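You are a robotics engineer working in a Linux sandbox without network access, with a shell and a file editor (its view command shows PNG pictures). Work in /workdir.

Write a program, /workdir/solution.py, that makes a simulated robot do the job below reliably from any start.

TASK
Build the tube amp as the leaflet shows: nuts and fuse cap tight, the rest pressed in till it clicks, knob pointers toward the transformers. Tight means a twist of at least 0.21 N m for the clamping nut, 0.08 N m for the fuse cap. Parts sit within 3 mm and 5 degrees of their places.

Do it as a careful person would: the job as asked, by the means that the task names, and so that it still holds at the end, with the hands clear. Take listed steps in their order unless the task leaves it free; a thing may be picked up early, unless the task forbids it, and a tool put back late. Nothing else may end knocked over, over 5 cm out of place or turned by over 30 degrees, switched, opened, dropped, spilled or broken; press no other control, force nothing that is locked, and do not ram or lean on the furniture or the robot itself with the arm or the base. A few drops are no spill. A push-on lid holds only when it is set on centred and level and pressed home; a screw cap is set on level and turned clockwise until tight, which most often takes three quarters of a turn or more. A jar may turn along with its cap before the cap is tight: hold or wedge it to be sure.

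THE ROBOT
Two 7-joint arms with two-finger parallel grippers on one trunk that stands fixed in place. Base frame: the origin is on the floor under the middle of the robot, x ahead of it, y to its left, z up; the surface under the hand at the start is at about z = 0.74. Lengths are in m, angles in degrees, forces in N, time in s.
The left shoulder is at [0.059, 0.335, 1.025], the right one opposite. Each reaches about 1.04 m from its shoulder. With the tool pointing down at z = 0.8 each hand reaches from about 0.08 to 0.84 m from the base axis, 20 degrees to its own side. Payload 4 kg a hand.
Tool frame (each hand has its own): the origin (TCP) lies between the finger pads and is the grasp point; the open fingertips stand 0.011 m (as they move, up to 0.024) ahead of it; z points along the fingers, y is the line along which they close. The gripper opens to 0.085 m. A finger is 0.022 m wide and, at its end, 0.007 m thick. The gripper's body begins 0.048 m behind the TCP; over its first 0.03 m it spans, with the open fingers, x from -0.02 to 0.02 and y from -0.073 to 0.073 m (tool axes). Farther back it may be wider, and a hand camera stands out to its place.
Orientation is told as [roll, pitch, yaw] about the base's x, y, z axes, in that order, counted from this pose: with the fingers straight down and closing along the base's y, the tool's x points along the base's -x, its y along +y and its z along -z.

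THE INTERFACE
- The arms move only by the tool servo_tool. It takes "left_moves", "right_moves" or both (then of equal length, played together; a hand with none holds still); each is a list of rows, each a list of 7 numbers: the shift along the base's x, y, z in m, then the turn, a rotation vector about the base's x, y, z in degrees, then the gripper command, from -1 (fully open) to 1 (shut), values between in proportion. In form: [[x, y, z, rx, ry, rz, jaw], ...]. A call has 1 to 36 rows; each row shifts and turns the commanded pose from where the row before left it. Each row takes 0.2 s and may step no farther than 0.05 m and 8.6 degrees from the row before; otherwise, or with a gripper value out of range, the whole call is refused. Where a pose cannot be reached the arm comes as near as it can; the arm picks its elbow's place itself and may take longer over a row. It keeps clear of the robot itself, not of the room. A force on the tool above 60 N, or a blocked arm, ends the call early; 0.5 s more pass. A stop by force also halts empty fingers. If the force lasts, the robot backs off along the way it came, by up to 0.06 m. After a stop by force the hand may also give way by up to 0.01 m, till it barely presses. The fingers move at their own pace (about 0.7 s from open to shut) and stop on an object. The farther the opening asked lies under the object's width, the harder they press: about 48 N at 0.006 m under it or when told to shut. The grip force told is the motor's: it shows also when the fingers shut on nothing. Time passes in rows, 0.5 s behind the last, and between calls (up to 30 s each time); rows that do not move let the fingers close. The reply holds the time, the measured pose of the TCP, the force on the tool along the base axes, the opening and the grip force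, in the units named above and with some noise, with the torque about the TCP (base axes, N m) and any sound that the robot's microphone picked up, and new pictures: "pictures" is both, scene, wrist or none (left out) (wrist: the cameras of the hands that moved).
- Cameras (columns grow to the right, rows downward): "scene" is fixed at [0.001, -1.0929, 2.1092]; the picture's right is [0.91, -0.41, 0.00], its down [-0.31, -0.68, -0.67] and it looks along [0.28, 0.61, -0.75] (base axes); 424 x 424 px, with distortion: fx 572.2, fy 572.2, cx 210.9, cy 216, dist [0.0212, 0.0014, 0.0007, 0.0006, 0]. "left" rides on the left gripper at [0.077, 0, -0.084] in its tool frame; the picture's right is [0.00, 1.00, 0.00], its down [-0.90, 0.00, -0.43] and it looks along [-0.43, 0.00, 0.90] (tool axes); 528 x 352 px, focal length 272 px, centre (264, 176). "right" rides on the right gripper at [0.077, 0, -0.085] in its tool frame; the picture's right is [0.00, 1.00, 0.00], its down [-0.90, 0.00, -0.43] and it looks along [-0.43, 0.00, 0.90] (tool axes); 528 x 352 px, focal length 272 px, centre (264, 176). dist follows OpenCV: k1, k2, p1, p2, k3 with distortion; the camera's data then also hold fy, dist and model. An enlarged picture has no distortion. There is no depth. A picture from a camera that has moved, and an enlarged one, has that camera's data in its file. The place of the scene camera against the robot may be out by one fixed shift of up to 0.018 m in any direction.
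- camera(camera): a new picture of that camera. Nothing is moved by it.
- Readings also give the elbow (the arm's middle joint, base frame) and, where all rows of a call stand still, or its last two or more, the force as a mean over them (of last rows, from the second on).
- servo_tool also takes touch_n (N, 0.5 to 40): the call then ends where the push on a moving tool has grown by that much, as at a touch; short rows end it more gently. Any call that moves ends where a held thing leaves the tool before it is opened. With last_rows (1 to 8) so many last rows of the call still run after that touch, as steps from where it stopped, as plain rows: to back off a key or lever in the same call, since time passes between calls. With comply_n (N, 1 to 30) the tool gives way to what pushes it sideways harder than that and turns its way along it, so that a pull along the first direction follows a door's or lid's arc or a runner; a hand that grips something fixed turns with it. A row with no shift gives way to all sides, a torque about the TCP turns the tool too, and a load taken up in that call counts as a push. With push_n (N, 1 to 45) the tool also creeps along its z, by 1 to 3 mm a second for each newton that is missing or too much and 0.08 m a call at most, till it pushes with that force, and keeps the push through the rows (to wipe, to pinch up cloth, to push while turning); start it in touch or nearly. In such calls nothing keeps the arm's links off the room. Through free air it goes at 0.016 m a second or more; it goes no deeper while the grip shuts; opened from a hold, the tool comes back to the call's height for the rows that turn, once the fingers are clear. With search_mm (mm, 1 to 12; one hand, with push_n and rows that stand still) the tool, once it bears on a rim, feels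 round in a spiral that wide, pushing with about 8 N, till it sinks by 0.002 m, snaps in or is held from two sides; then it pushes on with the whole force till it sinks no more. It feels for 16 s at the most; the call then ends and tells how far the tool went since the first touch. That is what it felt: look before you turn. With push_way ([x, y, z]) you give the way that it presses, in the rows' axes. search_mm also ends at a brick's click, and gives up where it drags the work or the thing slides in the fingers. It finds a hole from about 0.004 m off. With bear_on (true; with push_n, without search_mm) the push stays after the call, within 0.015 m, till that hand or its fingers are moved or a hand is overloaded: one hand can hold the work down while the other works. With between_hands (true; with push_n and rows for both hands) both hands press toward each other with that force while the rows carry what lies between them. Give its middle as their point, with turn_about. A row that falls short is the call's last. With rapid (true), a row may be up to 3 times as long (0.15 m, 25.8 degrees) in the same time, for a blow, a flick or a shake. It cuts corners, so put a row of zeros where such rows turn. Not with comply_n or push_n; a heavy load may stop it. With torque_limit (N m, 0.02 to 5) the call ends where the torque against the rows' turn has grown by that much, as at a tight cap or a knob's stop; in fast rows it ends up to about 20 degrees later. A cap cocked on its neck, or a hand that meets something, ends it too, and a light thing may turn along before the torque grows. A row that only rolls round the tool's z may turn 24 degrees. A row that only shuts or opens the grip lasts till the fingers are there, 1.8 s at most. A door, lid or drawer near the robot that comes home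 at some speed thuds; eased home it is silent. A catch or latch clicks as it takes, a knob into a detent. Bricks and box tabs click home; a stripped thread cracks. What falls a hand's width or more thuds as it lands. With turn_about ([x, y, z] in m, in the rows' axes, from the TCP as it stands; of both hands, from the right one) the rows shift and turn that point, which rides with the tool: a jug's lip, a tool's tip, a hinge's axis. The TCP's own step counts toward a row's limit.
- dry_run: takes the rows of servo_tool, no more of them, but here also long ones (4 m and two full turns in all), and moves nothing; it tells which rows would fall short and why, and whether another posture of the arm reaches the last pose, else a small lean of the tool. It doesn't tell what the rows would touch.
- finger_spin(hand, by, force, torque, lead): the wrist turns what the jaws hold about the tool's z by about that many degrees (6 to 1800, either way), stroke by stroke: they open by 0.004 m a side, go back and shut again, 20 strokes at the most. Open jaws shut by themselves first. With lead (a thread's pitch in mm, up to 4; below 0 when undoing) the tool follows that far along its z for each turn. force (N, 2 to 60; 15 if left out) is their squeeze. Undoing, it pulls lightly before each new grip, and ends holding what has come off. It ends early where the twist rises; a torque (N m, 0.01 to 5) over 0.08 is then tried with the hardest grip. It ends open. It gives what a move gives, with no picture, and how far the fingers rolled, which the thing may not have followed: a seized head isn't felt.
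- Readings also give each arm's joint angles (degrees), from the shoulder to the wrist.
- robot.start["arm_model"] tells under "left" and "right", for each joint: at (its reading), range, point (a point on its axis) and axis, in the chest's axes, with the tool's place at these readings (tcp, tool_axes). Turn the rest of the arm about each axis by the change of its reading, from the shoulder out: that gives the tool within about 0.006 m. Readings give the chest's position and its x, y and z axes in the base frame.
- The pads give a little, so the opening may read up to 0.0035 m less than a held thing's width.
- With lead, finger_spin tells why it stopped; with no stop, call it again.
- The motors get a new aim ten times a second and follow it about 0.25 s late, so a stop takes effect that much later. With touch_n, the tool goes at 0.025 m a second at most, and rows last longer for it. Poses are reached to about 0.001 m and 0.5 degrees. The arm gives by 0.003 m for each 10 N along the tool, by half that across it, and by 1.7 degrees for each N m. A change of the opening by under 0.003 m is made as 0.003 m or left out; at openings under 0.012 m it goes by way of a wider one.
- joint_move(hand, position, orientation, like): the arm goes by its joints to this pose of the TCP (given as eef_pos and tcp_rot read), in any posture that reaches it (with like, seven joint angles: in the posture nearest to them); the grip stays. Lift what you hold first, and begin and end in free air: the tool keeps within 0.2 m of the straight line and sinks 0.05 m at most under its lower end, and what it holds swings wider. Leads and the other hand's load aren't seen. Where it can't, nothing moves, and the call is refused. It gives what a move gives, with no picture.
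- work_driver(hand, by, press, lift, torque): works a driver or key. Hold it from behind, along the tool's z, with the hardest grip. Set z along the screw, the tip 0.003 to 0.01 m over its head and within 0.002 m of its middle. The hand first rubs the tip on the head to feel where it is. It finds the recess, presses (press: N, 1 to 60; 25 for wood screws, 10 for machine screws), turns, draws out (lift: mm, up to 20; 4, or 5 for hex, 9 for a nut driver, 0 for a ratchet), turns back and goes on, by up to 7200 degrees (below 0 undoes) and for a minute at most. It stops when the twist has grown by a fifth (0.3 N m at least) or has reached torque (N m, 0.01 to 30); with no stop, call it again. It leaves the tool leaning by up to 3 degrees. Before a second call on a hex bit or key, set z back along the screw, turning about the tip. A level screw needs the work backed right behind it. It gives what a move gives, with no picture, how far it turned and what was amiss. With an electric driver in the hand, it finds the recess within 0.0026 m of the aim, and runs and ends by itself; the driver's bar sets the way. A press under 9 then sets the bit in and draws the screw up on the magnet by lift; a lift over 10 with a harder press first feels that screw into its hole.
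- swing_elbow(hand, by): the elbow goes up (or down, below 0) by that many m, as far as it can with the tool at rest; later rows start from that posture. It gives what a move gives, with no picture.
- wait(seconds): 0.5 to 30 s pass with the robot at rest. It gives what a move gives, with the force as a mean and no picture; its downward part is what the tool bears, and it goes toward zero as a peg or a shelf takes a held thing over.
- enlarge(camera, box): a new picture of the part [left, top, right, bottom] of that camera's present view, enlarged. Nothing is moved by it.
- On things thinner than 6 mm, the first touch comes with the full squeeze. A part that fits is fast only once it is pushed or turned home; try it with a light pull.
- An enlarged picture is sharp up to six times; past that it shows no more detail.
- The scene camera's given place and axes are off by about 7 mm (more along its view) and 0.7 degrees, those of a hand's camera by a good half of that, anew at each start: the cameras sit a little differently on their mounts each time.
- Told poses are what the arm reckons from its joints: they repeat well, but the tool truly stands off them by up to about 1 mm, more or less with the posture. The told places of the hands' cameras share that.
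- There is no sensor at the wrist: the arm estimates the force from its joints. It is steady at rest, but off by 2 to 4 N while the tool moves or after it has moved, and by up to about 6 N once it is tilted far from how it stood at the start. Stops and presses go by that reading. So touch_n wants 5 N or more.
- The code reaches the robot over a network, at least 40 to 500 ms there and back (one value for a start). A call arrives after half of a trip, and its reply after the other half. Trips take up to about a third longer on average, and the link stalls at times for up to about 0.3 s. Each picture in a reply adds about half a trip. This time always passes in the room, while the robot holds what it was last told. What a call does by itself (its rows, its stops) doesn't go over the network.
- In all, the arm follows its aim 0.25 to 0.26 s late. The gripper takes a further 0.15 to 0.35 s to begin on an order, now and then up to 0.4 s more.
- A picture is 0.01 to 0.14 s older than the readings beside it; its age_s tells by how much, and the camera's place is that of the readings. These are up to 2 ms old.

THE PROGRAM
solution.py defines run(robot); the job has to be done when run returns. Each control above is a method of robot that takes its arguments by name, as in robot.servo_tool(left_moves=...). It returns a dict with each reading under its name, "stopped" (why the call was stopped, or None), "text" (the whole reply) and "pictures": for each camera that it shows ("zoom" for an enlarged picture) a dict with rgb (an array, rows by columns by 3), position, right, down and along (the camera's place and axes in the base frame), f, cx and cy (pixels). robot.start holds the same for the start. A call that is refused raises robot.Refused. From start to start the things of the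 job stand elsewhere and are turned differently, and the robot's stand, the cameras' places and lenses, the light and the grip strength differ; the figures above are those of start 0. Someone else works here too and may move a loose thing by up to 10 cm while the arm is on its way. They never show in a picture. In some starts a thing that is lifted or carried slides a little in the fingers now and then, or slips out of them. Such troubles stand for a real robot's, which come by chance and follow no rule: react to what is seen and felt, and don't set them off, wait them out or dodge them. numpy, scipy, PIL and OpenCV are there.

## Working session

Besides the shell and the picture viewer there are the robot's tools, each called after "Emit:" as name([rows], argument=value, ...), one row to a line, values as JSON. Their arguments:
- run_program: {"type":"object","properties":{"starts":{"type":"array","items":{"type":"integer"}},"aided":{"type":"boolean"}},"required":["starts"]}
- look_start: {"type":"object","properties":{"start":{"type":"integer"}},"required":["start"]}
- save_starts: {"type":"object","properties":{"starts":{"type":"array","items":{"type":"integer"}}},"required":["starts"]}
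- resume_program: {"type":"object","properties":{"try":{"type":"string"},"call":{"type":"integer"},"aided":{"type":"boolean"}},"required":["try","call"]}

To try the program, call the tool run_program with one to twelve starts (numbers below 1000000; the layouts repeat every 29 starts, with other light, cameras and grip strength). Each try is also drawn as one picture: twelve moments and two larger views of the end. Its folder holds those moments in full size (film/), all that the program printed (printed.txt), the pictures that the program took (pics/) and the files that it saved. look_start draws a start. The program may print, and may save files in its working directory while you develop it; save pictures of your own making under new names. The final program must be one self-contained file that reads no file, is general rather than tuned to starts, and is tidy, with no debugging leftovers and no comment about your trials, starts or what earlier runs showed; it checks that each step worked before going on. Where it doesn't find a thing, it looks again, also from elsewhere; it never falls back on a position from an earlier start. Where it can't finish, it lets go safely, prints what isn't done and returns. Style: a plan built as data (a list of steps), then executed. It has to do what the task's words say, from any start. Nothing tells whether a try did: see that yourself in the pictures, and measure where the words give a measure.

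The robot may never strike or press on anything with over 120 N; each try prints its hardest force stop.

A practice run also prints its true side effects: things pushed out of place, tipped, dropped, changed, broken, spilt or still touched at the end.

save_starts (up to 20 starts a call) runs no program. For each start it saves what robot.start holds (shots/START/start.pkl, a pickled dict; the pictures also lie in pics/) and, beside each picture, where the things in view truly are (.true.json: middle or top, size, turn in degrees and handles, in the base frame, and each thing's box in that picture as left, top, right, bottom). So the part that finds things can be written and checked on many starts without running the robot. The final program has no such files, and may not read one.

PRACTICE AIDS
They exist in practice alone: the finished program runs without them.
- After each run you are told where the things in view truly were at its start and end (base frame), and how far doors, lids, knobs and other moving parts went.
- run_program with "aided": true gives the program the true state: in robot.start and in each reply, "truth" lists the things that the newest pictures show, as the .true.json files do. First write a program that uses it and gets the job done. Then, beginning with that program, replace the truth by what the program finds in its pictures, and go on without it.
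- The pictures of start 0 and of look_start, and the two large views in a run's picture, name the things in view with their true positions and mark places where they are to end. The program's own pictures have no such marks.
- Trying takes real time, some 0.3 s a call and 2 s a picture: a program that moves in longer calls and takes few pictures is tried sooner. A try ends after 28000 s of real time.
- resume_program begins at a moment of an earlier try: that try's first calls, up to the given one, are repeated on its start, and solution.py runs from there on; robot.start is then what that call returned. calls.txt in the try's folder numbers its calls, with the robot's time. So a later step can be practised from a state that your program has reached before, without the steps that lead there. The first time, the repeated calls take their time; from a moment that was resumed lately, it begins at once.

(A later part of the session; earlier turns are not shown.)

```bash
cd /workdir && cat src/75_lookout.py && cat src/40_parts.py
```

```text
# ---------------------------------------------------------------- looking

SIGHT = unit(CAMERA.R @ [0, -0.15, 1])      # a line of sight that is well clear of the fingers
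PART_LEVEL = -0.036                         # where the middle of a loose part mostly lies
CLOSE_UP = [0.23, 0.29]                     # distances for a close look, the better one first


def viewpoint(target, distance, yaw, pitch):
    """The tool pose at which the camera looks at target."""
    attitude = turn(Z, yaw) @ turn(Y, pitch) @ DOWN
    return Pose(target - attitude @ (CAMERA.p + SIGHT * distance), attitude)


def likeness(eye, target, pictures):
    """How many of the pictures saw target from about the same direction as eye."""
    return sum(np.exp(-(angle(eye - target, p.eye.p - target) / 18) ** 2) for p in pictures)


class Lookout:
    """Keeps the bench's knowledge up to date with the hand cameras."""

    def __init__(self, bench):
        self.bench, self.spotter = bench, Spotter()
        self.surveyed = []

    def stand_by(self, target, distances, before, arms=None, part=None, end_on=False):
        """Takes an arm to where its camera sees target, or the part there, from a new side."""
        bench, options = self.bench, []
        obstacles, fixtures = bench.obstacles(), bench.fixtures()
        marks = part.pose.outer(part.kind.skin[:, :3]) if part else target[None] + 0.005 * Z
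        marks = marks[marks[:, 2] > target[2]]
        for arm in arms or bench.arms:
            room = bench.room(arm)
            across = max(0, (bench.frame.p[1] - target[1]) * arm.sign - 0.03)
            start = arm.joints if arm is bench.active else PARKED
            for distance, yaw, pitch in itertools.product(distances, range(0, 360, 30), (0, -18, 25)):
                tool = viewpoint(target, distance, yaw, pitch)
                eye = tool.outer(CAMERA.p)
                cost = 4 * likeness(eye, target, before) + 6 * fixtures.hides(marks, eye).mean()
                cost += 15 * (distance - distances[0]) + 15 * across + (arm is not bench.active)
                if end_on:
                    cost += 8 * max(0, 0.5 - abs(unit(eye - target) @ part.pose.z))
                options.append((cost + bench.bad_luck(tool), arm, tool, room, start))
        ranked = []
        for cost, arm, tool, room, start in sorted(options, key=first):
            if len(ranked) > 3 and cost > min(map(first, ranked)):
                break
            if clearance(obstacles, carried(arm.balls(), tool)) > 0.02:
                posture, effort = bench.nearest(bench.postures(arm, [tool], room), start)
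                if posture is not None:
                    ranked.append((cost + effort, arm, tool, posture))
        for _, arm, tool, posture in sorted(ranked, key=first)[:3]:
            with contextlib.suppress(Refusal):
                bench.travel(arm, [tool], posture)
                arm.rest()
                return arm
        raise Refusal("there is no place to look from")

    def spot_chassis(self, arm):
        """Looks for the chassis from where the arm stands; its pose, or None."""
        for x, y in itertools.product((0.46, 0.6), (0, -0.13, 0.13)):
            target = np.array([x, y, self.bench.frame.p[2]])
            if not arm.sees(target):
                continue
            for sighting in self.spotter.sightings(arm.photo(target, 0.2)):
                if sighting.label is not MIDDLE_OCTAL:
                    continue
                middle = meeting_point([sighting], target[2] + 5 * MM) - 5 * MM * Z
                pictures = [arm.photo(), arm.photo(middle, 0.2)]
                guess = Pose(middle, axes(Z, common_axis([sighting]))) @ MIDDLE_OCTAL.inverse()
                fits = [fit_chassis(guess @ Pose(R=turn(Z, yaw)), pictures, [5, 5, 5, 0.5, 0.5, 4], 0.012)
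                        for yaw in (-12, -6, 0, 6, 12)]
                best = max(fits, key=lambda fit: fit.support)
                if best.support > 0.35:
                    return level(best.pose)
        return None

    def find_chassis(self):
        bench, before = self.bench, []
        frame = self.spot_chassis(bench.arms[0]) or self.spot_chassis(bench.arms[1])
        while frame is None and len(before) < 5:
            arm = self.stand_by(np.array([0.52, 0, 0.8]), [0.36], before, bench.arms[1:])
            before.append(arm.photo())
            frame = self.spot_chassis(arm)
        if frame is None:
            raise Trouble("the chassis is not to be seen")
        bench.frame = frame

    def calibrate(self, arm):
        """Finds how the arm's camera sits, from views of the chassis in several attitudes."""
        bench, views = self.bench, []
        for yaw, pitch in ((10, -20), (90, 30), (180, 35), (190, -10), (265, 25), (50, 0), (140, 0)):
            if len(views) == 5:
                break
            try:
                bench.travel(arm, [viewpoint(bench.frame.p, 0.27, yaw * arm.sign, pitch)])
            except Refusal:
                continue
            arm.rest()
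            pictures = [arm.photo(), arm.photo(bench.frame.p, 0.19)]
            fit = fit_chassis(bench.frame, pictures, [5, 5, 5, 0.5, 0.5, 1], 0.01)
            if fit.support > 0.4:
                views.append((pictures[0].told, fit.pose))
        if len(views) < 3:
            raise Trouble(f"the {arm.side} camera cannot be calibrated")
        arm.mount, arm.chassis = solve_mount(views)
        bench.frame = arm.chassis.toward(bench.other(arm).chassis or arm.chassis, 0.5)

    def find_leaflet(self):
        bench, pictures = self.bench, []
        for y in (-0.13, 0.13, -0.2, 0.2):
            target = bench.frame.outer([0.19, y, -0.02])
            pictures.append(self.stand_by(target, [0.36, 0.42], pictures).photo())
            fit = fit_leaflet(bench.frame, pictures) if len(pictures) % 2 == 0 else None
            if fit and fit.support > 0.35:
                bench.leaflet = fit.pose
                return

    def survey(self, targets, before=()):
        """Looks at each target from two sides and takes in what lies there."""
        bench, taken = self.bench, [[] for _ in targets]
        fixtures = bench.fixtures()
        for target, own in zip(targets, taken):
            for _ in range(2):
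                if len(own) >= 2:
                    break
                earlier = own + [p for p in before if np.allclose(p.target, target)]
                try:
                    arm = self.stand_by(target, [0.3, 0.36], earlier)
                except Refusal:
                    break
                eye = arm.tool.outer(CAMERA.p)
                for spot, pictures in zip(targets, taken):
                    fresh = len(pictures) < 2 and likeness(eye, spot, pictures) < 0.5
                    open_view = angle(eye - spot, Z) < 38 and not fixtures.hides(spot[None], eye)[0]
                    if spot is target or fresh and open_view and arm.sees(spot, 0.075):
                        pictures.append(arm.photo(spot, 0.21))
        pictures = sum(taken, [])
        self.study(pictures)
        return pictures

    def survey_bench(self):
        """Looks all round the chassis; from the second time on, from other sides, and on top of it too."""
        bench = self.bench
        spots = [(x, y * bench.active.sign, PART_LEVEL if abs(x) > 0.1 or abs(y) > 0.1 else 0.02)
                 for k, y in enumerate(np.linspace(0.42, -0.42, 8))
                 for x in (-0.17, -0.05, 0.07, 0.18)[::(-1) ** k]]
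        spots = [spot for spot in spots if spot[2] < 0 or self.surveyed]
        self.surveyed = self.survey(list(bench.frame.outer(spots)), self.surveyed)

    def seek(self, kind, place=None):
        """If a part of this kind is missing, looks for it: round a place first, then everywhere."""
        bench = self.bench
        if place is not None and bench.missing(kind) > 0:
            middle = np.append(place[:2], bench.frame.p[2] + PART_LEVEL / 2)
            self.survey([middle + 0.09 * way for way in (X, Y, -X, -Y)])
        if bench.missing(kind) > 0:
            self.survey_bench()

    def study(self, pictures):
        """Brings the list of loose parts into line with these pictures."""
        bench, fixtures = self.bench, self.bench.fixtures()
        sightings = [s for picture in pictures for s in self.spotter.sightings(picture)
                     if all(s.miss(part.pose.p) > 0.01 for part in bench.mounted)]
        if not bench.mounted and all(s.label is not FUSE for s in sightings):
            height = bench.frame.p[2] + MAT_LEVEL + FUSE.body.radius
            sightings += [s for picture in pictures for s in lying_fuses(picture, height, fixtures)]
        found, fresh = [], []
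        for kind in KINDS:
            own = [s for s in sightings if s.label is kind]
            for same, point in gather(own, bench.frame.p[2] + PART_LEVEL):
                part = Part(kind, Pose(point, axes(common_axis(same))), sum(s.score for s in same))
                found.append((part, same))
        for part, same in sorted(found, key=lambda entry: -entry[0].trust):
            rivals = [new for new, _ in fresh] + (bench.loose if len(same) == 1 else [])
            if part.trust > 0.45 and not any(overlap(part, rival, same) for rival in rivals):
                fresh.append((part, same))
        kept = [old for old in bench.loose if not any(overlap(old, new) for new, _ in fresh)
                and sum(self.in_view(old, picture, fixtures) for picture in pictures) < 2]
        bench.loose = kept + [part for part, _ in fresh]
        for part, same in fresh:
            views = [s.picture for s in sorted(same, key=lambda s: -s.score)[:3]]
            fit = fit_part(part.kind, part.pose, views, self.around(part))
            part.pose, part.support, part.views = fit.pose, fit.support, views
            part.sureness = sum(s.way * s.score for s in same) @ fit.pose.z
            part.trust = min(part.trust, 1.5) * fit.support
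        for part in sorted(bench.loose, key=lambda part: part.trust):
            surplus = part.trust < 0.45 and bench.missing(part.kind) < 0
            if surplus or part.support < 0.25 or fixtures.distance(part.pose.p) < -3.5 * MM:
                bench.loose.remove(part)

    @staticmethod
    def in_view(part, picture, fixtures):
        point = part.pose.p[None] + 0.005 * Z
        return picture.shows(point, 40)[0] and not fixtures.hides(point, picture.eye.p)[0]

    def around(self, part):
        """What may hide a part from a camera."""
        near = [other for other in self.bench.loose
                if other is not part and np.linalg.norm(other.pose.p - part.pose.p) < 0.1]
        return Group([(self.bench.fixtures(), Pose())] + [(o.kind.body, o.pose) for o in near])

    def inspect(self, part):
        """Takes a close look at a part; gives it as it lies now, or None if it is gone."""
        bench, kind, pictures, arms = self.bench, part.kind, [], None
        while len(pictures) < 4:
            target, end_on = part.pose.p, kind is SHIELD or len(pictures) > 1
            arms = [self.stand_by(target, CLOSE_UP, pictures, arms, part, end_on)]
            pictures.append(arms[0].photo(target, 0.13))
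            if len(pictures) < 2:
                continue
            self.study(pictures)
            near = [new for new in bench.loose if new.kind is kind and new.views[0] in pictures]
            if near:
                part = min(near, key=lambda new: np.linalg.norm(new.pose.p - target))
                sure = fit_every_way(part, self.around(part)) > 0.05 or kind in REVERSIBLE
                if len(part.views) > 1 and part.support > 0.3 and (sure or len(pictures) == 4):
                    return part
            elif len(pictures) > 2:
                break
        bench.loose = [other for other in bench.loose if other is not part]
        fit = fit_part(kind, part.pose, pictures, self.around(part))
        part = Part(kind, fit.pose, fit.support, fit.support, views=pictures)
        if fit.support < 0.36 or any(overlap(part, other) for other in bench.loose):
            return None
        bench.loose.append(part)
        return part

    def confirm(self, part, picture):
        """Checks by one more picture that a part still lies there, and refines its pose."""
        around = self.around(part)
        own = [view for view in part.views if view.side == picture.side] or part.views
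        fit = fit_part(part.kind, part.pose, own + [picture], around, rough=False)
        alone = fit_solid(part.kind.look, fit.pose, [picture], [0.4, 0.4, 0.4, 0.3, 0.3, 0.01],
                          1.2 * MM, around)
        moved = np.linalg.norm(alone.pose.p - part.pose.p) > 3 * MM or part.pose.turned(fit.pose) > 10
        if moved or alone.support < 0.55 * part.support:
            raise Trouble(f"the {part.kind.name} is no longer where it was")
        part.pose = fit.pose

    @staticmethod
    def check_load(arm, pointer=False):
        """Sees how the part sits in the fingers, and its pointer; tells whether it could be made out."""
        load = arm.load
        middle = arm.tool @ Pose(load.pose.p)
        pictures = [arm.photo(middle.p, 2 * load.kind.body.reach + 0.03)]
        solid = Group([(load.kind.look, Pose(R=load.pose.R))])
        unmoved = fit_solid(solid, middle, pictures, [0.3, 0.4, 0.3, 0.3, 0.5, 0.3], 1.2 * MM)

        def worth(fit):
            change = middle.inverse() @ fit.pose
            evidence = 0.1 + (fit.support - 0.1) * fit.points / max(unmoved.points, fit.points, 1)
            return evidence - 10 * np.linalg.norm(change.p) - 0.012 * angle(change.z, Z)

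        best = max((fit_solid(solid, middle @ place(x, 0, z), pictures, [2, 0.3, 2, 0.3, 3, 0.3], 4 * MM)
                    for x, z in itertools.product(range(-12, 13, 4), repeat=2)), key=worth)
        if worth(best) > max(unmoved.support + 0.06, 0.22):
            best = fit_solid(solid, best.pose, pictures, [1, 0.1, 1, 0.1, 1, 0.1], 1.2 * MM)
        else:
            best = replace(unmoved, pose=middle)
        pose = best.pose @ Pose(R=load.pose.R)
        load.pose = arm.tool.inverse() @ (fit_pointer(pose, pictures) if pointer else pose)
        return best.support > 0.22

    def check_chassis(self, arm, step):
        """The chassis as this arm sees it near a socket, in its present posture."""
        picture = arm.photo(arm.chassis.outer(step.socket.p), 0.11)
        around = Group([(part.kind.body, part.pose) for part in self.bench.mounted]
                       + [(arm.load.kind.body, arm.tool @ arm.load.pose)])
        fit = fit_solid(CHASSIS, arm.chassis, [picture], [1, 1, 0.1, 0.01, 0.01, 0.02], 2 * MM,
                        around, wobble=0.01 * MM)
        if fit.points < 40:     # the held part hides it
            return arm.chassis
        if fit.support < 0.25:
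            raise Trouble("its socket is not where it was")
        return fit.pose

    def check_seat(self, arm, part, proud=2.5 * MM):
        """Makes sure that a part stands in its socket, upright, rightly turned and at most proud too high."""
        kind, seat, pictures = part.kind, part.pose, []
        while len(pictures) < 4:
            if pictures or not arm.sees(seat.p, 0.01):
                self.stand_by(seat.p, CLOSE_UP, pictures, [arm], part)
            else:
                arm.rest()
            pictures.append(arm.photo(seat.p, 0.13))
            if len(pictures) > 1:
                fit = fit_part(kind, seat.shifted(proud / 3 * Z), pictures, self.around(part))
                off = seat.inverse() @ (fit_pointer(fit.pose, pictures) if kind is KNOB else fit.pose)
                placed = np.linalg.norm(off.p[:2]) < 3 * MM and off.p[2] < proud
                straight = angle(off.z, Z) < 7 and (kind is not KNOB or angle(off.R[:, 0], X) < 2.5)
                if fit.support > 0.27 and placed and straight:
                    return
        raise Trouble("it does not stand rightly in its place")
# ---------------------------------------------------------------- the parts and the bench

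def solids(*shapes):
    return Group((shape, Pose()) for shape in shapes)


def cylinder(radius, low, high, make=Lathe):
    return make((0, low), (radius, low), (radius, high), (0, high))


def place(x, y, z=0.0):
    """A pose at a point given in mm."""
    return Pose(np.array([x, y, z]) * MM)


@dataclass(eq=False)
class Kind:
    """A kind of part. Its frame lies in its middle, with z up when it is mounted."""
    name: str
    widths: tuple           # across the faces that the fingers take, in mm: along y, then along x
    waist: tuple            # from where to where along z those faces run, in mm
    body: object
    look: object = None     # what a camera sees of it, where that is not its body
    symmetry: int = 0       # how many turns about z look alike; 0 for a round part

    def __post_init__(self):
        self.look = self.look or self.body
        points = self.body.outline(X, 6 * MM)[0]
        self.skin = np.column_stack([points, np.zeros(len(points))])
        self.bottom, self.top = points[:, 2].min(), points[:, 2].max()


TRANSFORMER = Kind("ring transformer", (53.6,), (-8.8, 8.8), Lathe(
    (8.7, 0), (8.7, -10.3), (10.8, -13.2), (22.8, -13.2), (26.8, -8.8), (26.8, -5), (26.8, 5),
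    (26.8, 8.8), (22.8, 13.2), (10.8, 13.2), (8.7, 10.3), (8.7, 0)))
FUSE = Kind("fuse", (6,), (-16, 16), Lathe((0, -16), (3, -16), (3, -10.2), (3, 10.2), (3, 16), (0, 16)))
NUT = Kind("clamping nut", (29.4,), (-7.9, 6.9), Lathe(
    (3.1, 0), (3.1, -7.9), (13.4, -7.9), (13.4, -3.8), (14.7, -2.6), (14.7, 6.9), (13.9, 7.9),
    (3.1, 7.9), (3.1, 0)))
CAP = Kind("fuse cap", (24.6,), (-12.9, 11), Lathe(
    (0, 6), (6.9, 6), (6.9, -12.9), (12.3, -12.9), (12.3, 11), (10.8, 13), (0, 13)))
CAPACITOR = Kind("can capacitor", (27.8,), (-23, 23), Lathe(
    (0, -24), (12.9, -24), (13.9, -23.2), (13.9, -10.4), (13.9, 23.1), (12.9, 23.9), (11.4, 23.9),
    (0, 23.9)))
JEWEL = Kind("lamp jewel", (15.8,), (-8, 2.4), Lathe(
    (0, 0.5), (4.3, 0.5), (4.3, -8), (7.9, -8), (7.9, 2.4), (6.6, 5.5), (4.3, 7.5), (0, 8.2)))
LINK_PIN = Lathe((0, -13.8), (1.4, -13.2), (2, -11.8), (2, -2), (0, -2))
LINK = Kind("bridging link", (30, 12), (-3, 14.7), Group(
    [(Box((-5.9, -14.5, -2.8), (5.9, 14.5, 14.7)), Pose())]
    + [(LINK_PIN, place(0, y)) for y in (-9.5, 9.5)]), symmetry=2)
KNOB_BODY = Lathe((0, 2), (3.1, 2), (3.1, -9.9), (13.6, -9.9), (13.6, 7.7), (11.7, 10), (0, 10))
POINTER = Box((0.2, -1.15, 9.5), (11.7, 1.15, 10.1))
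KNOB = Kind("pointer knob", (27.2,), (-9.9, 7.7), KNOB_BODY, solids(KNOB_BODY, POINTER), symmetry=1)
SMALL_TUBE = Kind(
    "small tube", (20.6,), (-20, 18),
    Lathe((0, -27), (6, -27), (6, -20), (10.3, -20), (10.3, 18), (5.3, 25.2), (0, 27)),
    solids(Glass((5, -19.4), (10.1, -19.4), (10.1, 18), (8, 22.2), (5.4, 25), (0, 27.2)),
           Lathe((0, -8.3), (7.5, -8.2), (6.2, -7.8), (6.2, 10.2), (7.5, 10.6), (0, 10.7)),
           Lathe((0, 18), (10, 18), (5.3, 25.1), (0, 25.2)), cylinder(5.7, -26.3, -19.9, Glass)))
SHIELD = Kind("tube shield", (27.6,), (-29, 29), Lathe(
    (6, 28.4), (12.6, 28.4), (12.6, -29.3), (13.8, -29.3), (13.8, 29.3), (6, 29.3), (6, 28.4)))
POWER_TUBE = Kind(
    "power tube", (29,), (-31, 31),
    Lathe((0, -41.5), (9.3, -41.5), (9.3, -31.5), (14.9, -31.5), (14.9, -14.7), (14.5, -14),
          (14.5, 31.3), (10.7, 38.6), (4.2, 41.4), (0, 41.6)),
    solids(Glass((14.4, -14.5), (14.4, 31.3), (10.7, 38.6), (4.2, 41.4), (0, 41.7)),
           cylinder(14.8, -31.4, -14.6), cylinder(8.7, -40.8, -31.6, Glass),
           Lathe((0, -5), (11, -4.9), (8.7, -4.5), (8.7, 24.4), (11, 24.8), (0, 24.9)),
           Lathe((0, 31.3), (14.2, 31.3), (10.7, 38.5), (0, 38.6))))
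RECTIFIER = Kind(
    "rectifier tube", (38.2,), (2, 19),
    Lathe((0, -48), (9.3, -48), (9.3, -38), (14.9, -38), (14.9, -21.3), (14.1, -20.5), (19.1, 10.5),
          (15.8, 26.8), (9.8, 45), (4.4, 47.8), (0, 48)),
    solids(Glass((14, -21), (19.1, 10.5), (15.8, 26.8), (9.8, 45), (4.4, 47.8), (0, 48.1)),
           cylinder(14.8, -38.1, -21.3), cylinder(8.7, -47.4, -38.2, Glass),
           Lathe((0, -2.5), (11.9, -2.4), (9.4, -2), (9.4, 22), (11.9, 22.4), (0, 22.5)),
           Lathe((0, 37), (10, 37), (6.7, 45.3), (0, 45.4))))
KINDS = [TRANSFORMER, FUSE, NUT, CAP, CAPACITOR, JEWEL, LINK, KNOB, SMALL_TUBE, SHIELD, POWER_TUBE,
         RECTIFIER]
REVERSIBLE = [TRANSFORMER, FUSE]        # alike at both ends
SLENDER = [FUSE, CAPACITOR, LINK, SMALL_TUBE, SHIELD, POWER_TUBE, RECTIFIER]


def socket(radius, height, bore, disc):
    return Lathe((0, -0.6), (radius, -0.1), (radius, height), (bore, height), (bore, -0.3),
                 (disc, -0.3), (0, -0.3))


def pair(x, y):
    return [place(x, y), place(x, -y)]


# The chassis frame lies in the middle of its top plate: x toward the transformers, y to the left.
STUDS, CAN_RINGS, OCTALS = pair(50, 105), pair(56, 45), pair(-4, 66)
NOVALS, SHAFTS = pair(-56, 47), pair(-54, 112)
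HOLDER, MIDDLE_OCTAL, LAMP_POST, LINK_JACK = place(60, 0), place(-2, 0), place(-60, 0), place(-6, -116)
CHASSIS = Group(
    [(shape, pose) for shape, poses in [
        (Lathe((0, 0), (8.2, 0), (8.2, 11.7), (2.9, 16.3), (2.9, 36.6), (0, 36.6)), STUDS),
        (socket(17.2, 9.8, 15.4, 10.3), CAN_RINGS),
        (socket(16.3, 10.4, 11.1, 7.1), OCTALS + [MIDDLE_OCTAL]),
        (socket(10.9, 6.9, 6.6, 4.7), NOVALS),
        (Lathe((0, 0), (6.8, 0), (6.8, 16.9), (3.4, 16.9), (3.4, 1), (0, 1)), [HOLDER]),
        (cylinder(2.9, 0, 11.6), SHAFTS),
        (cylinder(4.2, 0, 7.2), [LAMP_POST]),
        (Box((-7.3, -16.8, 0), (7.3, 16.8, 11.6)), [LINK_JACK]),
        (cylinder(2.3, 11.5, 11.7), [LINK_JACK @ hole for hole in pair(0, 9.5)]),
        (Box((-82, -136.9, -2), (82, 136.9, 0)), [Pose()]),
        (Box((-89.4, -144.2, -45), (89.4, 144.2, -2)), [Pose()])] for pose in poses])
MAT_LEVEL, TABLE_LEVEL = -48 * MM, -60 * MM
FLOORS = solids(Box((-190, -360, -60), (130, 360, -48)), Box((-240, -900, -100), (600, 900, -60)))
FITTINGS = solids(                                          # racks and cleats on the mat
    Box((0, 174.6, -48), (30, 349.2, -36.3)), Box((69, 174.6, -48), (111, 349.2, -36.3)),
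    Box((3, -250, -48), (27, -200, -36.3)),
    Box((-103, -45, -48), (103, 45, -40)), Box((-30, -158, -48), (30, 158, -40)))
SURROUNDINGS = solids(                                      # the walls, and other work
    Box((-900, 575, -100), (600, 700, 1200)), Box((440, -900, -100), (600, 700, 1200)),
    Box((-240, -900, -60), (440, -560, 100)))
CLOTH = Group([(Lathe((0, -60), (64, -60), (50, -15), (0, -15)), place(97, -440)),
               (cylinder(22, -60, -30), place(178, -478))])

# The leaflet's frame lies in the middle of its lower edge, with z up the sheet and x into it.
LEAFLET_LEAN = turn(Y, 30)
LEAFLET = Box((0, -210, 5), (1, 210, 302))
LEAFLET_LINES = solids(LEAFLET, *(Box((0, y, z), (0.1, y + 100.5, z + 87))
                                  for y in (-201, -100.5, 0, 100.5) for z in (12, 99, 186)))
LEAFLET_STAND = Box((0, -213, 0), (120, 213, 305))


# ---------------------------------------------------------------- the plan

GRIP_PUSH = 35              # in N, about the most that the fingers pass on to a part between them


@dataclass
class Step:
    """One part to mount. Heights are in mm above the plate."""
    kind: Kind
    socket: Pose
    action: str             # lay, press or screw
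    height: float           # of the mounted part's underside
    rim: float              # of the edge on which it may catch on its way there
    peak: float = 0.0       # of anything taller that it has to pass over
    torque: float = 0.0     # that counts as tight, in N m
    slack: float = 0.0      # how far above its seat the fingers may have to let go
    push: float = GRIP_PUSH     # as it is put in; less for parts that would turn or tip in the fingers

    @property
    def seat(self):
        return self.socket.shifted(Z * (self.height * MM - self.kind.bottom))


PLAN = [
    Step(FUSE, HOLDER, "lay", 0, 16.9, slack=7),
    *(Step(TRANSFORMER, stud, "lay", 0, 11.7, peak=36.6) for stud in STUDS),
    Step(CAP, HOLDER, "screw", 10.1, 16.9, peak=32, torque=0.08),
    *(Step(NUT, stud, "screw", 26.1, 36.6, torque=0.21) for stud in STUDS),
    *(Step(CAPACITOR, ring, "press", 0, 9.8) for ring in CAN_RINGS),
    Step(JEWEL, LAMP_POST, "press", 0, 7.2, slack=3.5, push=0),
    Step(LINK, LINK_JACK, "press", 0.8, 11.6, push=0),
    *(Step(KNOB, shaft, "press", 2.1, 11.6, push=12) for shaft in SHAFTS),
    *(Step(SMALL_TUBE, noval, "press", 1, 6.9) for noval in NOVALS),
    *(Step(SHIELD, noval, "press", 0, 6.9, peak=55) for noval in NOVALS),
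    *(Step(POWER_TUBE, octal, "press", 1.2, 10.4) for octal in OCTALS),
    Step(RECTIFIER, MIDDLE_OCTAL, "press", 0.9, 10.4),
]
NEEDED = [step.kind for step in PLAN]
PRESSED = [step.kind for step in PLAN if step.action == "press"]
```

```bash
cd /workdir && grep -n -i -E "click|pop|thud|crack" runs/024_start1028/calls.txt | cut -c1-260 | head -40; head -5 runs/024_start1028/calls.txt | cut -c1-300; cat runs/024_start1028/pics/912_zoom.json
```

```text
1 0.2 s enlarge
2 0.9 s camera
3 1.5 s enlarge
4 6.8 s joint_move
5 9.7 s joint_move
{"position": [0.5751, -0.3276, 0.8282], "right": [-0.9011, -0.4336, 0.0006], "down": [-0.0326, 0.069, 0.9971], "along": [-0.4325, 0.8985, -0.0763], "f": 520.9, "cx": 272.6, "cy": 135.8, "age_s": 0.022}
```

```bash
cd /workdir && cat src/20_hand.py && cat src/30_edges.py && cat src/60_finding.py && cat tools/vis.py
```

```text
# ---------------------------------------------------------------- the hand

FULL_OPENING = 0.085
PAD_HALF_WIDTH = 0.011
DOWN = np.diag([-1.0, 1.0, -1.0])       # the tool's axes at no roll, pitch or yaw
CAMERA = Pose([0.076, 0, -0.0845], axes([-0.43, 0, 0.903], Y))
PICTURE, FOCAL = np.array([528, 352]), 272


def fingertip(opening):
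    """How far the fingertips stand ahead of the TCP: they swing forward as they close."""
    return np.sqrt(0.0571 ** 2 - (0.0376 - (FULL_OPENING - opening) / 2) ** 2) - 0.032


def touching(point, attitude):
    """The tool pose at which the shut fingertips come down on a point; with an edge, if they lean."""
    lowest = Z * fingertip(0) - np.sign(attitude[2].round(1)) * [PAD_HALF_WIDTH, 7 * MM, 0]
    return Pose(point - attitude @ lowest, attitude)


def finger_poses(opening):
    """The two fingers in the tool frame: origin at the tip of the pad's face, y outward."""
    return [Pose([0, side * opening / 2, fingertip(opening)], np.diag([side, side, 1]))
            for side in (1, -1)]


FINGER_BLOCKS = [Box((-11.3, 0, -39), (11.3, 8.5, 0.3)), Box((-12, 6, -40), (12, 14, -12)),
                 Box((-20, 0, -100), (20, 32, -38))]


def hand_shadow(opening):
    """The parts of the hand that come into its own camera's view."""
    return Group((block, pose) for pose in finger_poses(opening) for block in FINGER_BLOCKS)


def balls(xs, ys, zs, radius):
    """Balls at all combinations of these coordinates, as rows of x, y, z and radius; given in mm."""
    return np.array(list(itertools.product(xs, ys, zs, [radius]))) * MM


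def carried(spheres, pose):
    return np.column_stack([pose.outer(spheres[:, :3]), spheres[:, 3]])


FINGER_BALLS = np.vstack([
    balls(np.linspace(-11, 11, 7), [0, 7], [0], 0), balls([-7.5, 0, 7.5], [3.6], [-5, -12, -20, -30], 3.6),
    balls([-3, 3], [8.5], [-11, -20, -30], 5), balls([-7, 7], [9, 18], [-46], 8),
    balls([-7, 7], [25], [-52], 9)])
BODY_BALLS = np.vstack([
    balls([0], [0], [-68], 20), balls([0], [-22, 22], [-80], 21), balls([-8, 8], [-56, 56], [-72], 14),
    balls([0], [0], [-122, -160, -200, -240], 44), balls([0], [0], [-280, -310], 58),
    balls([-42], [0], [-100], 28), balls([52], [0], [-115], 16), balls([79], [0], [-99], 25),
    balls([60], [-30, 0, 30], [-153], 28)])


@functools.lru_cache(maxsize=None)
def hand_balls(opening):
    """The room that the hand takes up, in the tool frame."""
    return np.vstack([carried(FINGER_BALLS, pose) for pose in finger_poses(opening)] + [BODY_BALLS])


def bulk(spheres):
    """The hand's balls without those of the fingertips."""
    return spheres[spheres[:, 3] > 7 * MM]


def clearance(obstacles, spheres, limit=0.03):
    """The gap between balls and a Group, up to limit; one for each set along the leading axes."""
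    radii = spheres[..., 3]
    return np.minimum((obstacles.distance(spheres[..., :3], limit + radii) - radii).min(-1), limit)
# ---------------------------------------------------------------- fitting outlines to pictures

class Picture:
    """A picture from a hand camera, with the state of that hand."""

    def __init__(self, data, side, tool, opening, mount, target=None):
        self.rgb, self.side, self.tool, self.opening = data["rgb"], side, tool, opening
        self.target = target
        self.f, self.centre = data["f"], np.array([data["cx"], data["cy"]]) - 0.5
        u, _, v = np.linalg.svd(np.column_stack([data["right"], data["down"], data["along"]]))
        self.told = Pose(data["position"], u @ v)
        self.eye = self.told @ mount
        self.cover = Group([(hand_shadow(opening), tool)])

    def pixels(self, points):
        local = self.eye.inner(points)
        return local[..., :2] / np.maximum(local[..., 2:], 1e-4) * self.f + self.centre

    def shows(self, points, border=3):
        at = self.pixels(points)
        inside = ((at > border) & (at < PICTURE - 1 - border)).all(1)
        return inside & ~self.cover.hides(points, self.eye.p)

    def mask(self):
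        cells = np.moveaxis(np.mgrid[:PICTURE[0] // 8 + 2, :PICTURE[1] // 8 + 2], 0, -1) * 8 - 4
        rays = np.dstack([(cells - self.centre) / self.f, np.ones(cells.shape[:2])])
        return self.shows(self.eye.outer(0.3 * rays.reshape(-1, 3))).reshape(cells.shape[:2])

    def unmasked(self, points):
        """As shows(), but coarser, and quick for any number of points."""
        at = np.clip(self.pixels(points) / 8 + 1, 0, np.array(self.mask.shape) - 1).astype(int)
        return self.mask[at[..., 0], at[..., 1]]

    def colours(self, points, blur):
        """The colours where a grid of points appears, blurred by so many pixels."""
        image = self.rgb.astype(np.float32)
        if blur > 0.5:
            image = cv2.GaussianBlur(image, (0, 0), blur)
        at = self.pixels(points).astype(np.float32).reshape(len(points), -1, 2)
        colours = cv2.remap(image, at, None, cv2.INTER_LINEAR, borderMode=cv2.BORDER_REPLICATE)
        return colours.reshape(points.shape)


class Trace:
    """The edges that a picture shows on both sides of an expected outline."""
    SAMPLES = 21

    def __init__(self, picture, points, tangents, reach):
        across = np.cross(unit(points - picture.eye.p), tangents)
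        usable = (np.linalg.norm(across, axis=1) > 0.3) & picture.shows(points)
        self.points, self.across = points[usable], unit(across[usable])
        self.offsets = self.strengths = np.zeros((0, self.SAMPLES - 4))
        self.pixel = 0.0
        if not usable.any():
            return
        self.pixel = np.median(picture.eye.inner(self.points)[:, 2]) / picture.f
        step = max(reach / (self.SAMPLES // 2 - 2), 0.5 * self.pixel)
        offsets = (np.arange(self.SAMPLES) - self.SAMPLES // 2) * step
        along = np.array([-1, 0, 1]) * max(0.6 * MM, self.pixel)
        grid = (self.points[:, None, None] + self.across[:, None, None] * offsets[:, None, None]
                + tangents[usable][:, None, None] * along[:, None])
        colours = picture.colours(grid, max(0.6 * step, 0.12 * MM) / self.pixel).mean(2)
        rise = np.linalg.norm(colours[:, 2:] - colours[:, :-2], axis=2)
        before, here, after = rise[:, :-2], rise[:, 1:-1], rise[:, 2:]
        peak = (here > before) & (here >= after)
        fraction = (after - before) / np.maximum(2 * (2 * here - before - after), 1e-6)
        self.offsets = offsets[2:-2] + step * fraction * peak
        contrast = here / (colours[:, 2:-2].mean(2) + 40) * max(1, 0.8 * self.pixel / step)
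        self.strengths = peak * contrast ** 2 / (contrast ** 2 + 0.1 * contrast + 0.008)

    def rows(self, frame):
        """How far each point moves across the outline as the frame is nudged."""
        moment = np.cross(self.points - frame.p, self.across)
        return np.hstack([self.across @ frame.R, moment @ frame.R])

    def support(self, within=0.4 * MM):
        """For each point, how clear an edge lies on it."""
        width = max(within, 0.7 * self.pixel)
        return (self.strengths * np.exp(-0.5 * (self.offsets / width) ** 2)).max(1)


def trace_solid(picture, solid, pose, reach, around=None):
    """Traces the visible outline of a solid; around holds whatever else may hide it."""
    eye = pose.inner(picture.eye.p)
    points, tangents = solid.outline(eye, np.clip(solid.reach / 14, 1.0 * MM, 3 * MM))
    seen = ~solid.hides(points, eye)
    points, tangents = pose.outer(points[seen]), tangents[seen] @ pose.R.T
    if around is not None:
        seen = ~around.hides(points, picture.eye.p)
        points, tangents = points[seen], tangents[seen]
    return Trace(picture, points, tangents, reach)


def best_guess(rows, offsets, strengths, spreads, reach):
    """A random search for the change that lays the outline on the most edges."""
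    grid = np.linspace(-1.25, 1.25, 41) * reach
    width = reach / 8
    table = (strengths[..., None] * np.exp(-0.5 * ((offsets[..., None] - grid) / width) ** 2)).max(1)
    random = np.random.default_rng(0)
    effect = np.abs(rows).max(0) + 1e-9
    mean, shape = np.zeros(len(spreads)), np.diag(np.minimum(spreads, 0.5 * reach / effect))
    for _ in range(5):
        guesses = mean + random.standard_normal((240, len(shape))) @ shape
        cells = np.clip(np.rint((guesses @ rows.T - grid[0]) / (grid[1] - grid[0])), 0, 40)
        scores = table[np.arange(len(rows)), cells.astype(int)].sum(1)
        scores -= 0.004 * len(rows) * ((guesses / spreads) ** 2).sum(1)
        best = guesses[np.argsort(-scores)[:16]]
        mean = best[:6].mean(0)
        shape = (best - mean) / 3.5
    return mean


def settle(rows, offsets, strengths, spreads, drift, widths, change):
    """Least squares that draws each point to the edges near it.

    drift is how far the unknowns already stand from their expected values, spreads how far they may.
    Returns their change.
    """
    for width in widths:
        misses = offsets - (rows @ change)[:, None]
        pulls = strengths * np.exp(-0.5 * (misses / width) ** 2)
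        total = pulls.sum(1) + 1e-9
        targets = (pulls * offsets).sum(1) / total
        weights = total / (total + 0.25) / (2 * width) ** 2
        normal = (rows.T * weights) @ rows + np.diag(spreads ** -2.0)
        change = np.linalg.solve(normal, rows.T @ (weights * targets) - drift / spreads ** 2)
    return change


@dataclass
class Fit:
    pose: Pose
    support: float
    points: int


def fit_solid(solid, pose, pictures, spreads, reach=4 * MM, around=None, wobble=0.25 * MM):
    """Refines a solid's pose in several pictures.

    spreads tells how far it may be off along (mm) and about (degrees) its own axes;
    wobble is the error in each picture's own place.
    """
    spreads = np.array(spreads, float) * np.repeat([MM, np.radians(1)], 3)
    spreads = np.concatenate([spreads, np.full(2 * len(pictures), wobble)])
    drift = np.zeros(len(spreads))
    for stage, span in enumerate(np.maximum([reach, reach / 2, reach / 4, 0], 1.2 * MM)):
        traces = [trace_solid(picture, solid, pose, span, around) for picture in pictures]
        own = np.repeat(np.eye(len(pictures)), [len(t.points) for t in traces], axis=0)
        if len(own) < 12:
            return Fit(pose, 0.0, len(own))
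        sideways = np.vstack([t.across @ p.eye.R[:, :2] for t, p in zip(traces, pictures)])
        sideways = (own[:, :, None] * sideways[:, None]).reshape(len(own), -1)
        rows = np.hstack([np.vstack([t.rows(pose) for t in traces]), sideways])
        offsets = np.vstack([t.offsets for t in traces]) - (sideways @ drift[6:])[:, None]
        strengths = np.vstack([t.strengths for t in traces])
        change = np.zeros(len(spreads))
        if stage == 0:
            change[:6] = best_guess(rows[:, :6], offsets, strengths, spreads[:6], span)
        finest = max(0.25 * MM, 0.5 * min(t.pixel for t in traces if t.pixel))
        widths = np.geomspace(max(span / 4, 1.5 * finest), max(span / 10, finest), 6)
        change = settle(rows, offsets, strengths, spreads, drift, widths, change)
        pose, drift = pose.nudged(change), drift + change
    misses = (offsets - (rows @ change)[:, None]) / (1.5 * finest)
    support = (strengths * np.exp(-0.5 * misses ** 2)).max(1).mean()
    return Fit(pose, float(support), len(rows))
# ---------------------------------------------------------------- finding things

@dataclass(eq=False)
class Part:
    kind: Kind
    pose: Pose
    trust: float = 0.0      # how likely it is to be there
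    support: float = 0.0    # how well its outline lies on edges in the views
    sureness: float = 0.0   # the evidence that it is not the other way round
    views: list = field(default_factory=lambda: [None])

    @property
    def rolls(self):
        return bool(self.kind is not LINK and abs(self.pose.z[2]) < 0.15)


def overlap(part, other, sightings=()):
    """Whether two findings must be of the same thing."""
    apart = np.linalg.norm(part.pose.p - other.pose.p)
    if len(sightings) == 1:
        apart = sightings[0].miss(other.pose.p)
    return apart < (0.018 if part.kind is other.kind else 0.01)


def level(pose):
    return Pose(pose.p, axes(Z, pose.R[:, 0]))


def fit_chassis(guess, pictures, spreads, reach):
    fit = fit_solid(CHASSIS, guess, pictures[:1], spreads, reach)
    return fit_solid(CHASSIS, fit.pose, pictures, [3, 3, 3, 1, 1, 1], 2 * MM, wobble=0.01 * MM)


def solve_mount(views):
    """From the told camera and the chassis as fitted in each view: the true mount and the chassis."""
    start = level(views[0][1])

    def misfit(x):
        chassis, mount = start.nudged(x[:6]), Pose().nudged(x[6:])
        seen = [told @ mount @ told.inverse() @ fitted for told, fitted in views]
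        errors = [[*(pose.p - chassis.p) / MM, *turn_vector(pose.R @ chassis.R.T)] for pose in seen]
        scaled = np.array(errors) / [0.3, 0.3, 0.3, 0.12, 0.12, 0.06]
        return np.concatenate([scaled.ravel(), x[3:5] / 0.001, x[6:9] / 0.004, x[9:] / 0.006])

    x = least_squares(misfit, np.zeros(12), x_scale=1e-3, loss="soft_l1", f_scale=2).x
    return Pose().nudged(x[6:]), level(start.nudged(x[:6]))


def fit_leaflet(chassis, pictures):
    """Finds the leaflet behind the chassis by its white margins and dark drawings."""
    paper = [(y, z) for y in (-204, -100, 0, 100, 204) for z in range(20, 190, 15)]
    paper += [(y, 11) for y in range(-200, 201, 20)]
    other = [(y + dy, z) for y in (-150, -50, 50, 150) for dy in (-20, 0, 20) for z in (55, 142)]
    other += [(y, z) for y in (-220, 220) for z in range(10, 100, 15)]
    other += [(y, -6) for y in range(-200, 201, 20)]
    marks = np.array([(0, y, z) for y, z in paper + other]) * MM @ LEAFLET_LEAN.T
    signs = np.repeat([1.0, -1.0], [len(paper), len(other)])
    feet = np.mgrid[0.13:0.23:0.006, -0.17:0.17:0.006, TABLE_LEVEL:0:1].reshape(3, -1).T
    guesses = []
    for yaw in range(-16, 17, 2):
        points = chassis.outer(feet[:, None] + marks @ turn(Z, yaw).T)
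        scores = np.zeros(len(feet))
        for picture in pictures:
            white, seen = np.log(picture.colours(points, 2)[..., 2] + 30), picture.unmasked(points)
            white -= ((white * seen).sum(1) / (seen.sum(1) + 1e-6))[:, None]
            scores += np.clip(white, -0.4, 0.4) * seen @ signs
        guesses.append((scores.max(), chassis @ Pose(feet[scores.argmax()], turn(Z, yaw))))
    guesses = [pose for _, pose in sorted(guesses, key=lambda guess: -guess[0])[:3]]
    guesses += [guesses[0] @ place(0, column) for column in (-100.5, 100.5)]
    sheet, around = Group([(LEAFLET_LINES, Pose(R=LEAFLET_LEAN))]), Group([(CHASSIS, chassis)])
    fits = [fit_solid(sheet, guess, pictures, [5, 5, 0.5, 0.05, 0.05, 1.5], 8 * MM, around)
            for guess in guesses]
    return max(fits, key=lambda fit: fit.support)


def turn_to_pointer(pose, pictures):
    """Turns a knob's frame so that its x axis runs roughly along the white pointer."""
    spins = np.arange(0, 360, 4)
    stroke = np.outer(np.linspace(3, 10, 8) * MM, X) + Z * KNOB.top
    points = pose.outer(np.array([stroke @ turn(Z, spin).T for spin in spins]))
    white = np.zeros(len(spins))
    for picture in pictures:
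        if angle(picture.eye.p - pose.p, pose.z) < 75:
            shade = np.log(picture.colours(points, 0).mean((1, 2)) + 10)
            white += (shade - np.median(shade)) * picture.unmasked(points).all(1)
    return pose @ Pose(R=turn(Z, spins[white.argmax()]))


def fit_pointer(pose, pictures):
    """Turns a knob's frame exactly along its pointer, if the pictures show that well."""
    steep = [picture for picture in pictures if angle(picture.eye.p - pose.p, pose.z) < 65]
    if not steep:
        return pose
    refine = functools.partial(fit_solid, solids(POINTER), pictures=steep, spreads=[1, 1, 0.3, 0.1, 0.1, 6],
                               reach=1.5 * MM, around=Group([(KNOB.body, pose.shifted(-0.5 * MM * pose.z))]))
    fit = max((refine(refine(guess).pose) for guess in (pose, turn_to_pointer(pose, steep))),
              key=lambda fit: fit.support)
    return Pose(pose.p, fit.pose.R) if fit.support > 0.6 else pose


def fit_part(kind, guess, pictures, around, rough=True):
    """Fits a part to pictures, from a rough guess or from a pose that was fitted before."""
    spin = 5 if kind.symmetry else 0.01
    if rough and kind in REVERSIBLE and guess.z[2] < 0:
        guess = guess @ Pose(R=DOWN)
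    if rough:
        spins = range(0, 180, 30) if kind is LINK else [0]
        shape = KNOB.body if kind is KNOB else kind.look
        fits = [fit_solid(shape, guess @ Pose(R=turn(Z, start)), pictures,
                          [3, 3, 3, 9, 9, 12 if kind is LINK else 0.01], 5 * MM, around)
                for start in spins]
        guess = max(fits, key=lambda fit: fit.support).pose
    if rough and kind is KNOB:
        guess = turn_to_pointer(guess, pictures)
    fit = fit_solid(kind.look, guess, pictures, [1, 1, 1, 3, 3, spin], 2 * MM, around)
    if angle(fit.pose.z, Z) < 3:
        upright = fit_solid(kind.look, level(fit.pose), pictures, [1, 1, 1, 0.01, 0.01, spin],
                            1.2 * MM, around)
        if upright.support > fit.support - 0.03:
            return upright
    return fit


def fit_every_way(part, around):
    """Tries a part in all attitudes and keeps the best; tells by how much it beats the unlike ones."""
    hint = part.sureness * part.pose.z
    starts = [part.pose] + [Pose(part.pose.p, axes(way))
                            for way in itertools.product((-1, 0, 1), repeat=3) if any(way)]
    fits = [fit_part(part.kind, start, part.views, around) for start in starts + [part.pose @ Pose(R=DOWN)]]
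    worths = [fit.support + 0.03 * np.tanh(hint @ fit.pose.z / 5) for fit in fits]
    best = fits[0] if worths[0] > max(worths) - 0.015 else fits[np.argmax(worths)]
    part.pose, part.support = best.pose, best.support
    return max(worths) - max([w for w, fit in zip(worths, fits) if angle(fit.pose.z, best.pose.z) > 25] + [0])
import sys,pickle,glob,json,time,cv2,numpy as np
sys.path.insert(0,'/workdir');sys.path.insert(0,'/workdir/tools')
from sol import *
import dat,ex
from mont import mont
_u,_,_v=np.linalg.svd(ex.CAMR); CAM=Pose([0.076,0.0003,-0.0845],_u@_v)
def pics_of(path,mounts=None,tags=None):
    h,D=dat.load(path); out=[]; last={}
    for i,d in enumerate(D):
        if 'tp' in d: last[d['hand']]=d
        if tags and d['tag'] not in tags: continue
        l=last[d['hand']]; d['rgb']=dat.rgb(d); del d['png']
        p=Picture(d,d['hand'],Pose(l['tp'],ex.rpy2R(l['trot'])),l['width'],mounts[d['hand']] if mounts else Pose())
        p.tag=d['tag']; p.i=i; p.joints=l['joints']; out.append(p)
    return out
def draw(pic,items,k=2,around=None,crop=None,size=None,gain=1):
    im=pic.rgb[...,::-1]
    if gain!=1: im=np.clip(im*gain,0,255).astype(np.uint8)
    o=np.zeros(2)
    if crop is not None:
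        c=pic.pixels(crop[0]); r=crop[1]*pic.f/pic.eye.inner(crop[0])[2]; k=size/(2*r); o=c-r+.5
        im=cv2.warpAffine(im,np.array([[k,0,-(o[0]-.5)*k-.5],[0,k,-(o[1]-.5)*k-.5]]),(size,size),flags=cv2.INTER_CUBIC)
    else: im=cv2.resize(im,None,fx=k,fy=k,interpolation=cv2.INTER_CUBIC)
    for it in items:
        solid,pose=it[:2]; col=it[2] if len(it)>2 else (0,255,0)
        t=trace_solid(pic,solid,pose,.001,around)
        for q,s in zip((pic.pixels(t.points)+.5-o)*k-.5,t.support()):
            cv2.circle(im,(int(q[0]*16),int(q[1]*16)),13,col if s>.25 else (255,0,255),-1,cv2.LINE_AA,4)
    return im
def stno(path): return int(path.split('start')[-1].split('/')[0])
CAL=pickle.load(open('/workdir/cal.pkl','rb'))
def run_pics(path,tags=('wide','zoom','cal','calz','ov')): return pics_of('/workdir/'+path,CAL[path][1],tags)
def side_view(pic,pose,w,h,res=.0002):
    """image of the plane through the part's axis (horizontal in the image), facing the camera"""
    up=unit(np.cross(pic.eye.p-pose.p,pose.z))
    a,b=np.meshgrid((np.arange(w)-w/2+.5)*res,(h/2-.5-np.arange(h))*res)
    uv=pic.pixels(pose.p+a[...,None]*pose.z+b[...,None]*up).astype(np.float32)
    return cv2.remap(pic.rgb,uv,None,cv2.INTER_CUBIC)[...,::-1].copy()
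def grid(im,res=.2,z0=0):
    h,w=im.shape[:2]; o=im.copy()
    for z in range(-100,101,5):
        x=int(w/2+(z-z0)/res); cv2.line(o,(x,0),(x,h),(0,255,255) if z%10==0 else (255,255,0),1)
        y=int(h/2+z/res); cv2.line(o,(0,y),(w,y),(0,255,255) if z%10==0 else (255,255,0),1)
    o=cv2.addWeighted(im,.8,o,.2,0)
    for z in range(-100,101,10): cv2.putText(o,str(z),(int(w/2+(z-z0)/res)-8,10),0,.35,(0,0,255),1)
    return o
KEY=dict(zip('transformer fuse nut cap capacitor jewel link knob small shield power rectifier'.split(),KINDS))
def pick(P,c,around,n=8,margin=20):
    V=[p for p in P if p.shows(c[None],margin)[0] and not around.hides(c[None]+Z*.005,p.eye.p)[0] and angle(p.eye.p-c,Z)<62]
    out=[]
    while V and len(out)<n:
        sc=[np.linalg.norm(p.eye.p-c)/p.f/MM*(1+2*sum(np.exp(-(angle(p.eye.p-c,o.eye.p-c)/20)**2) for o in out)) for p in V]
        out.append(V.pop(int(np.argmin(sc))))
    return out
```

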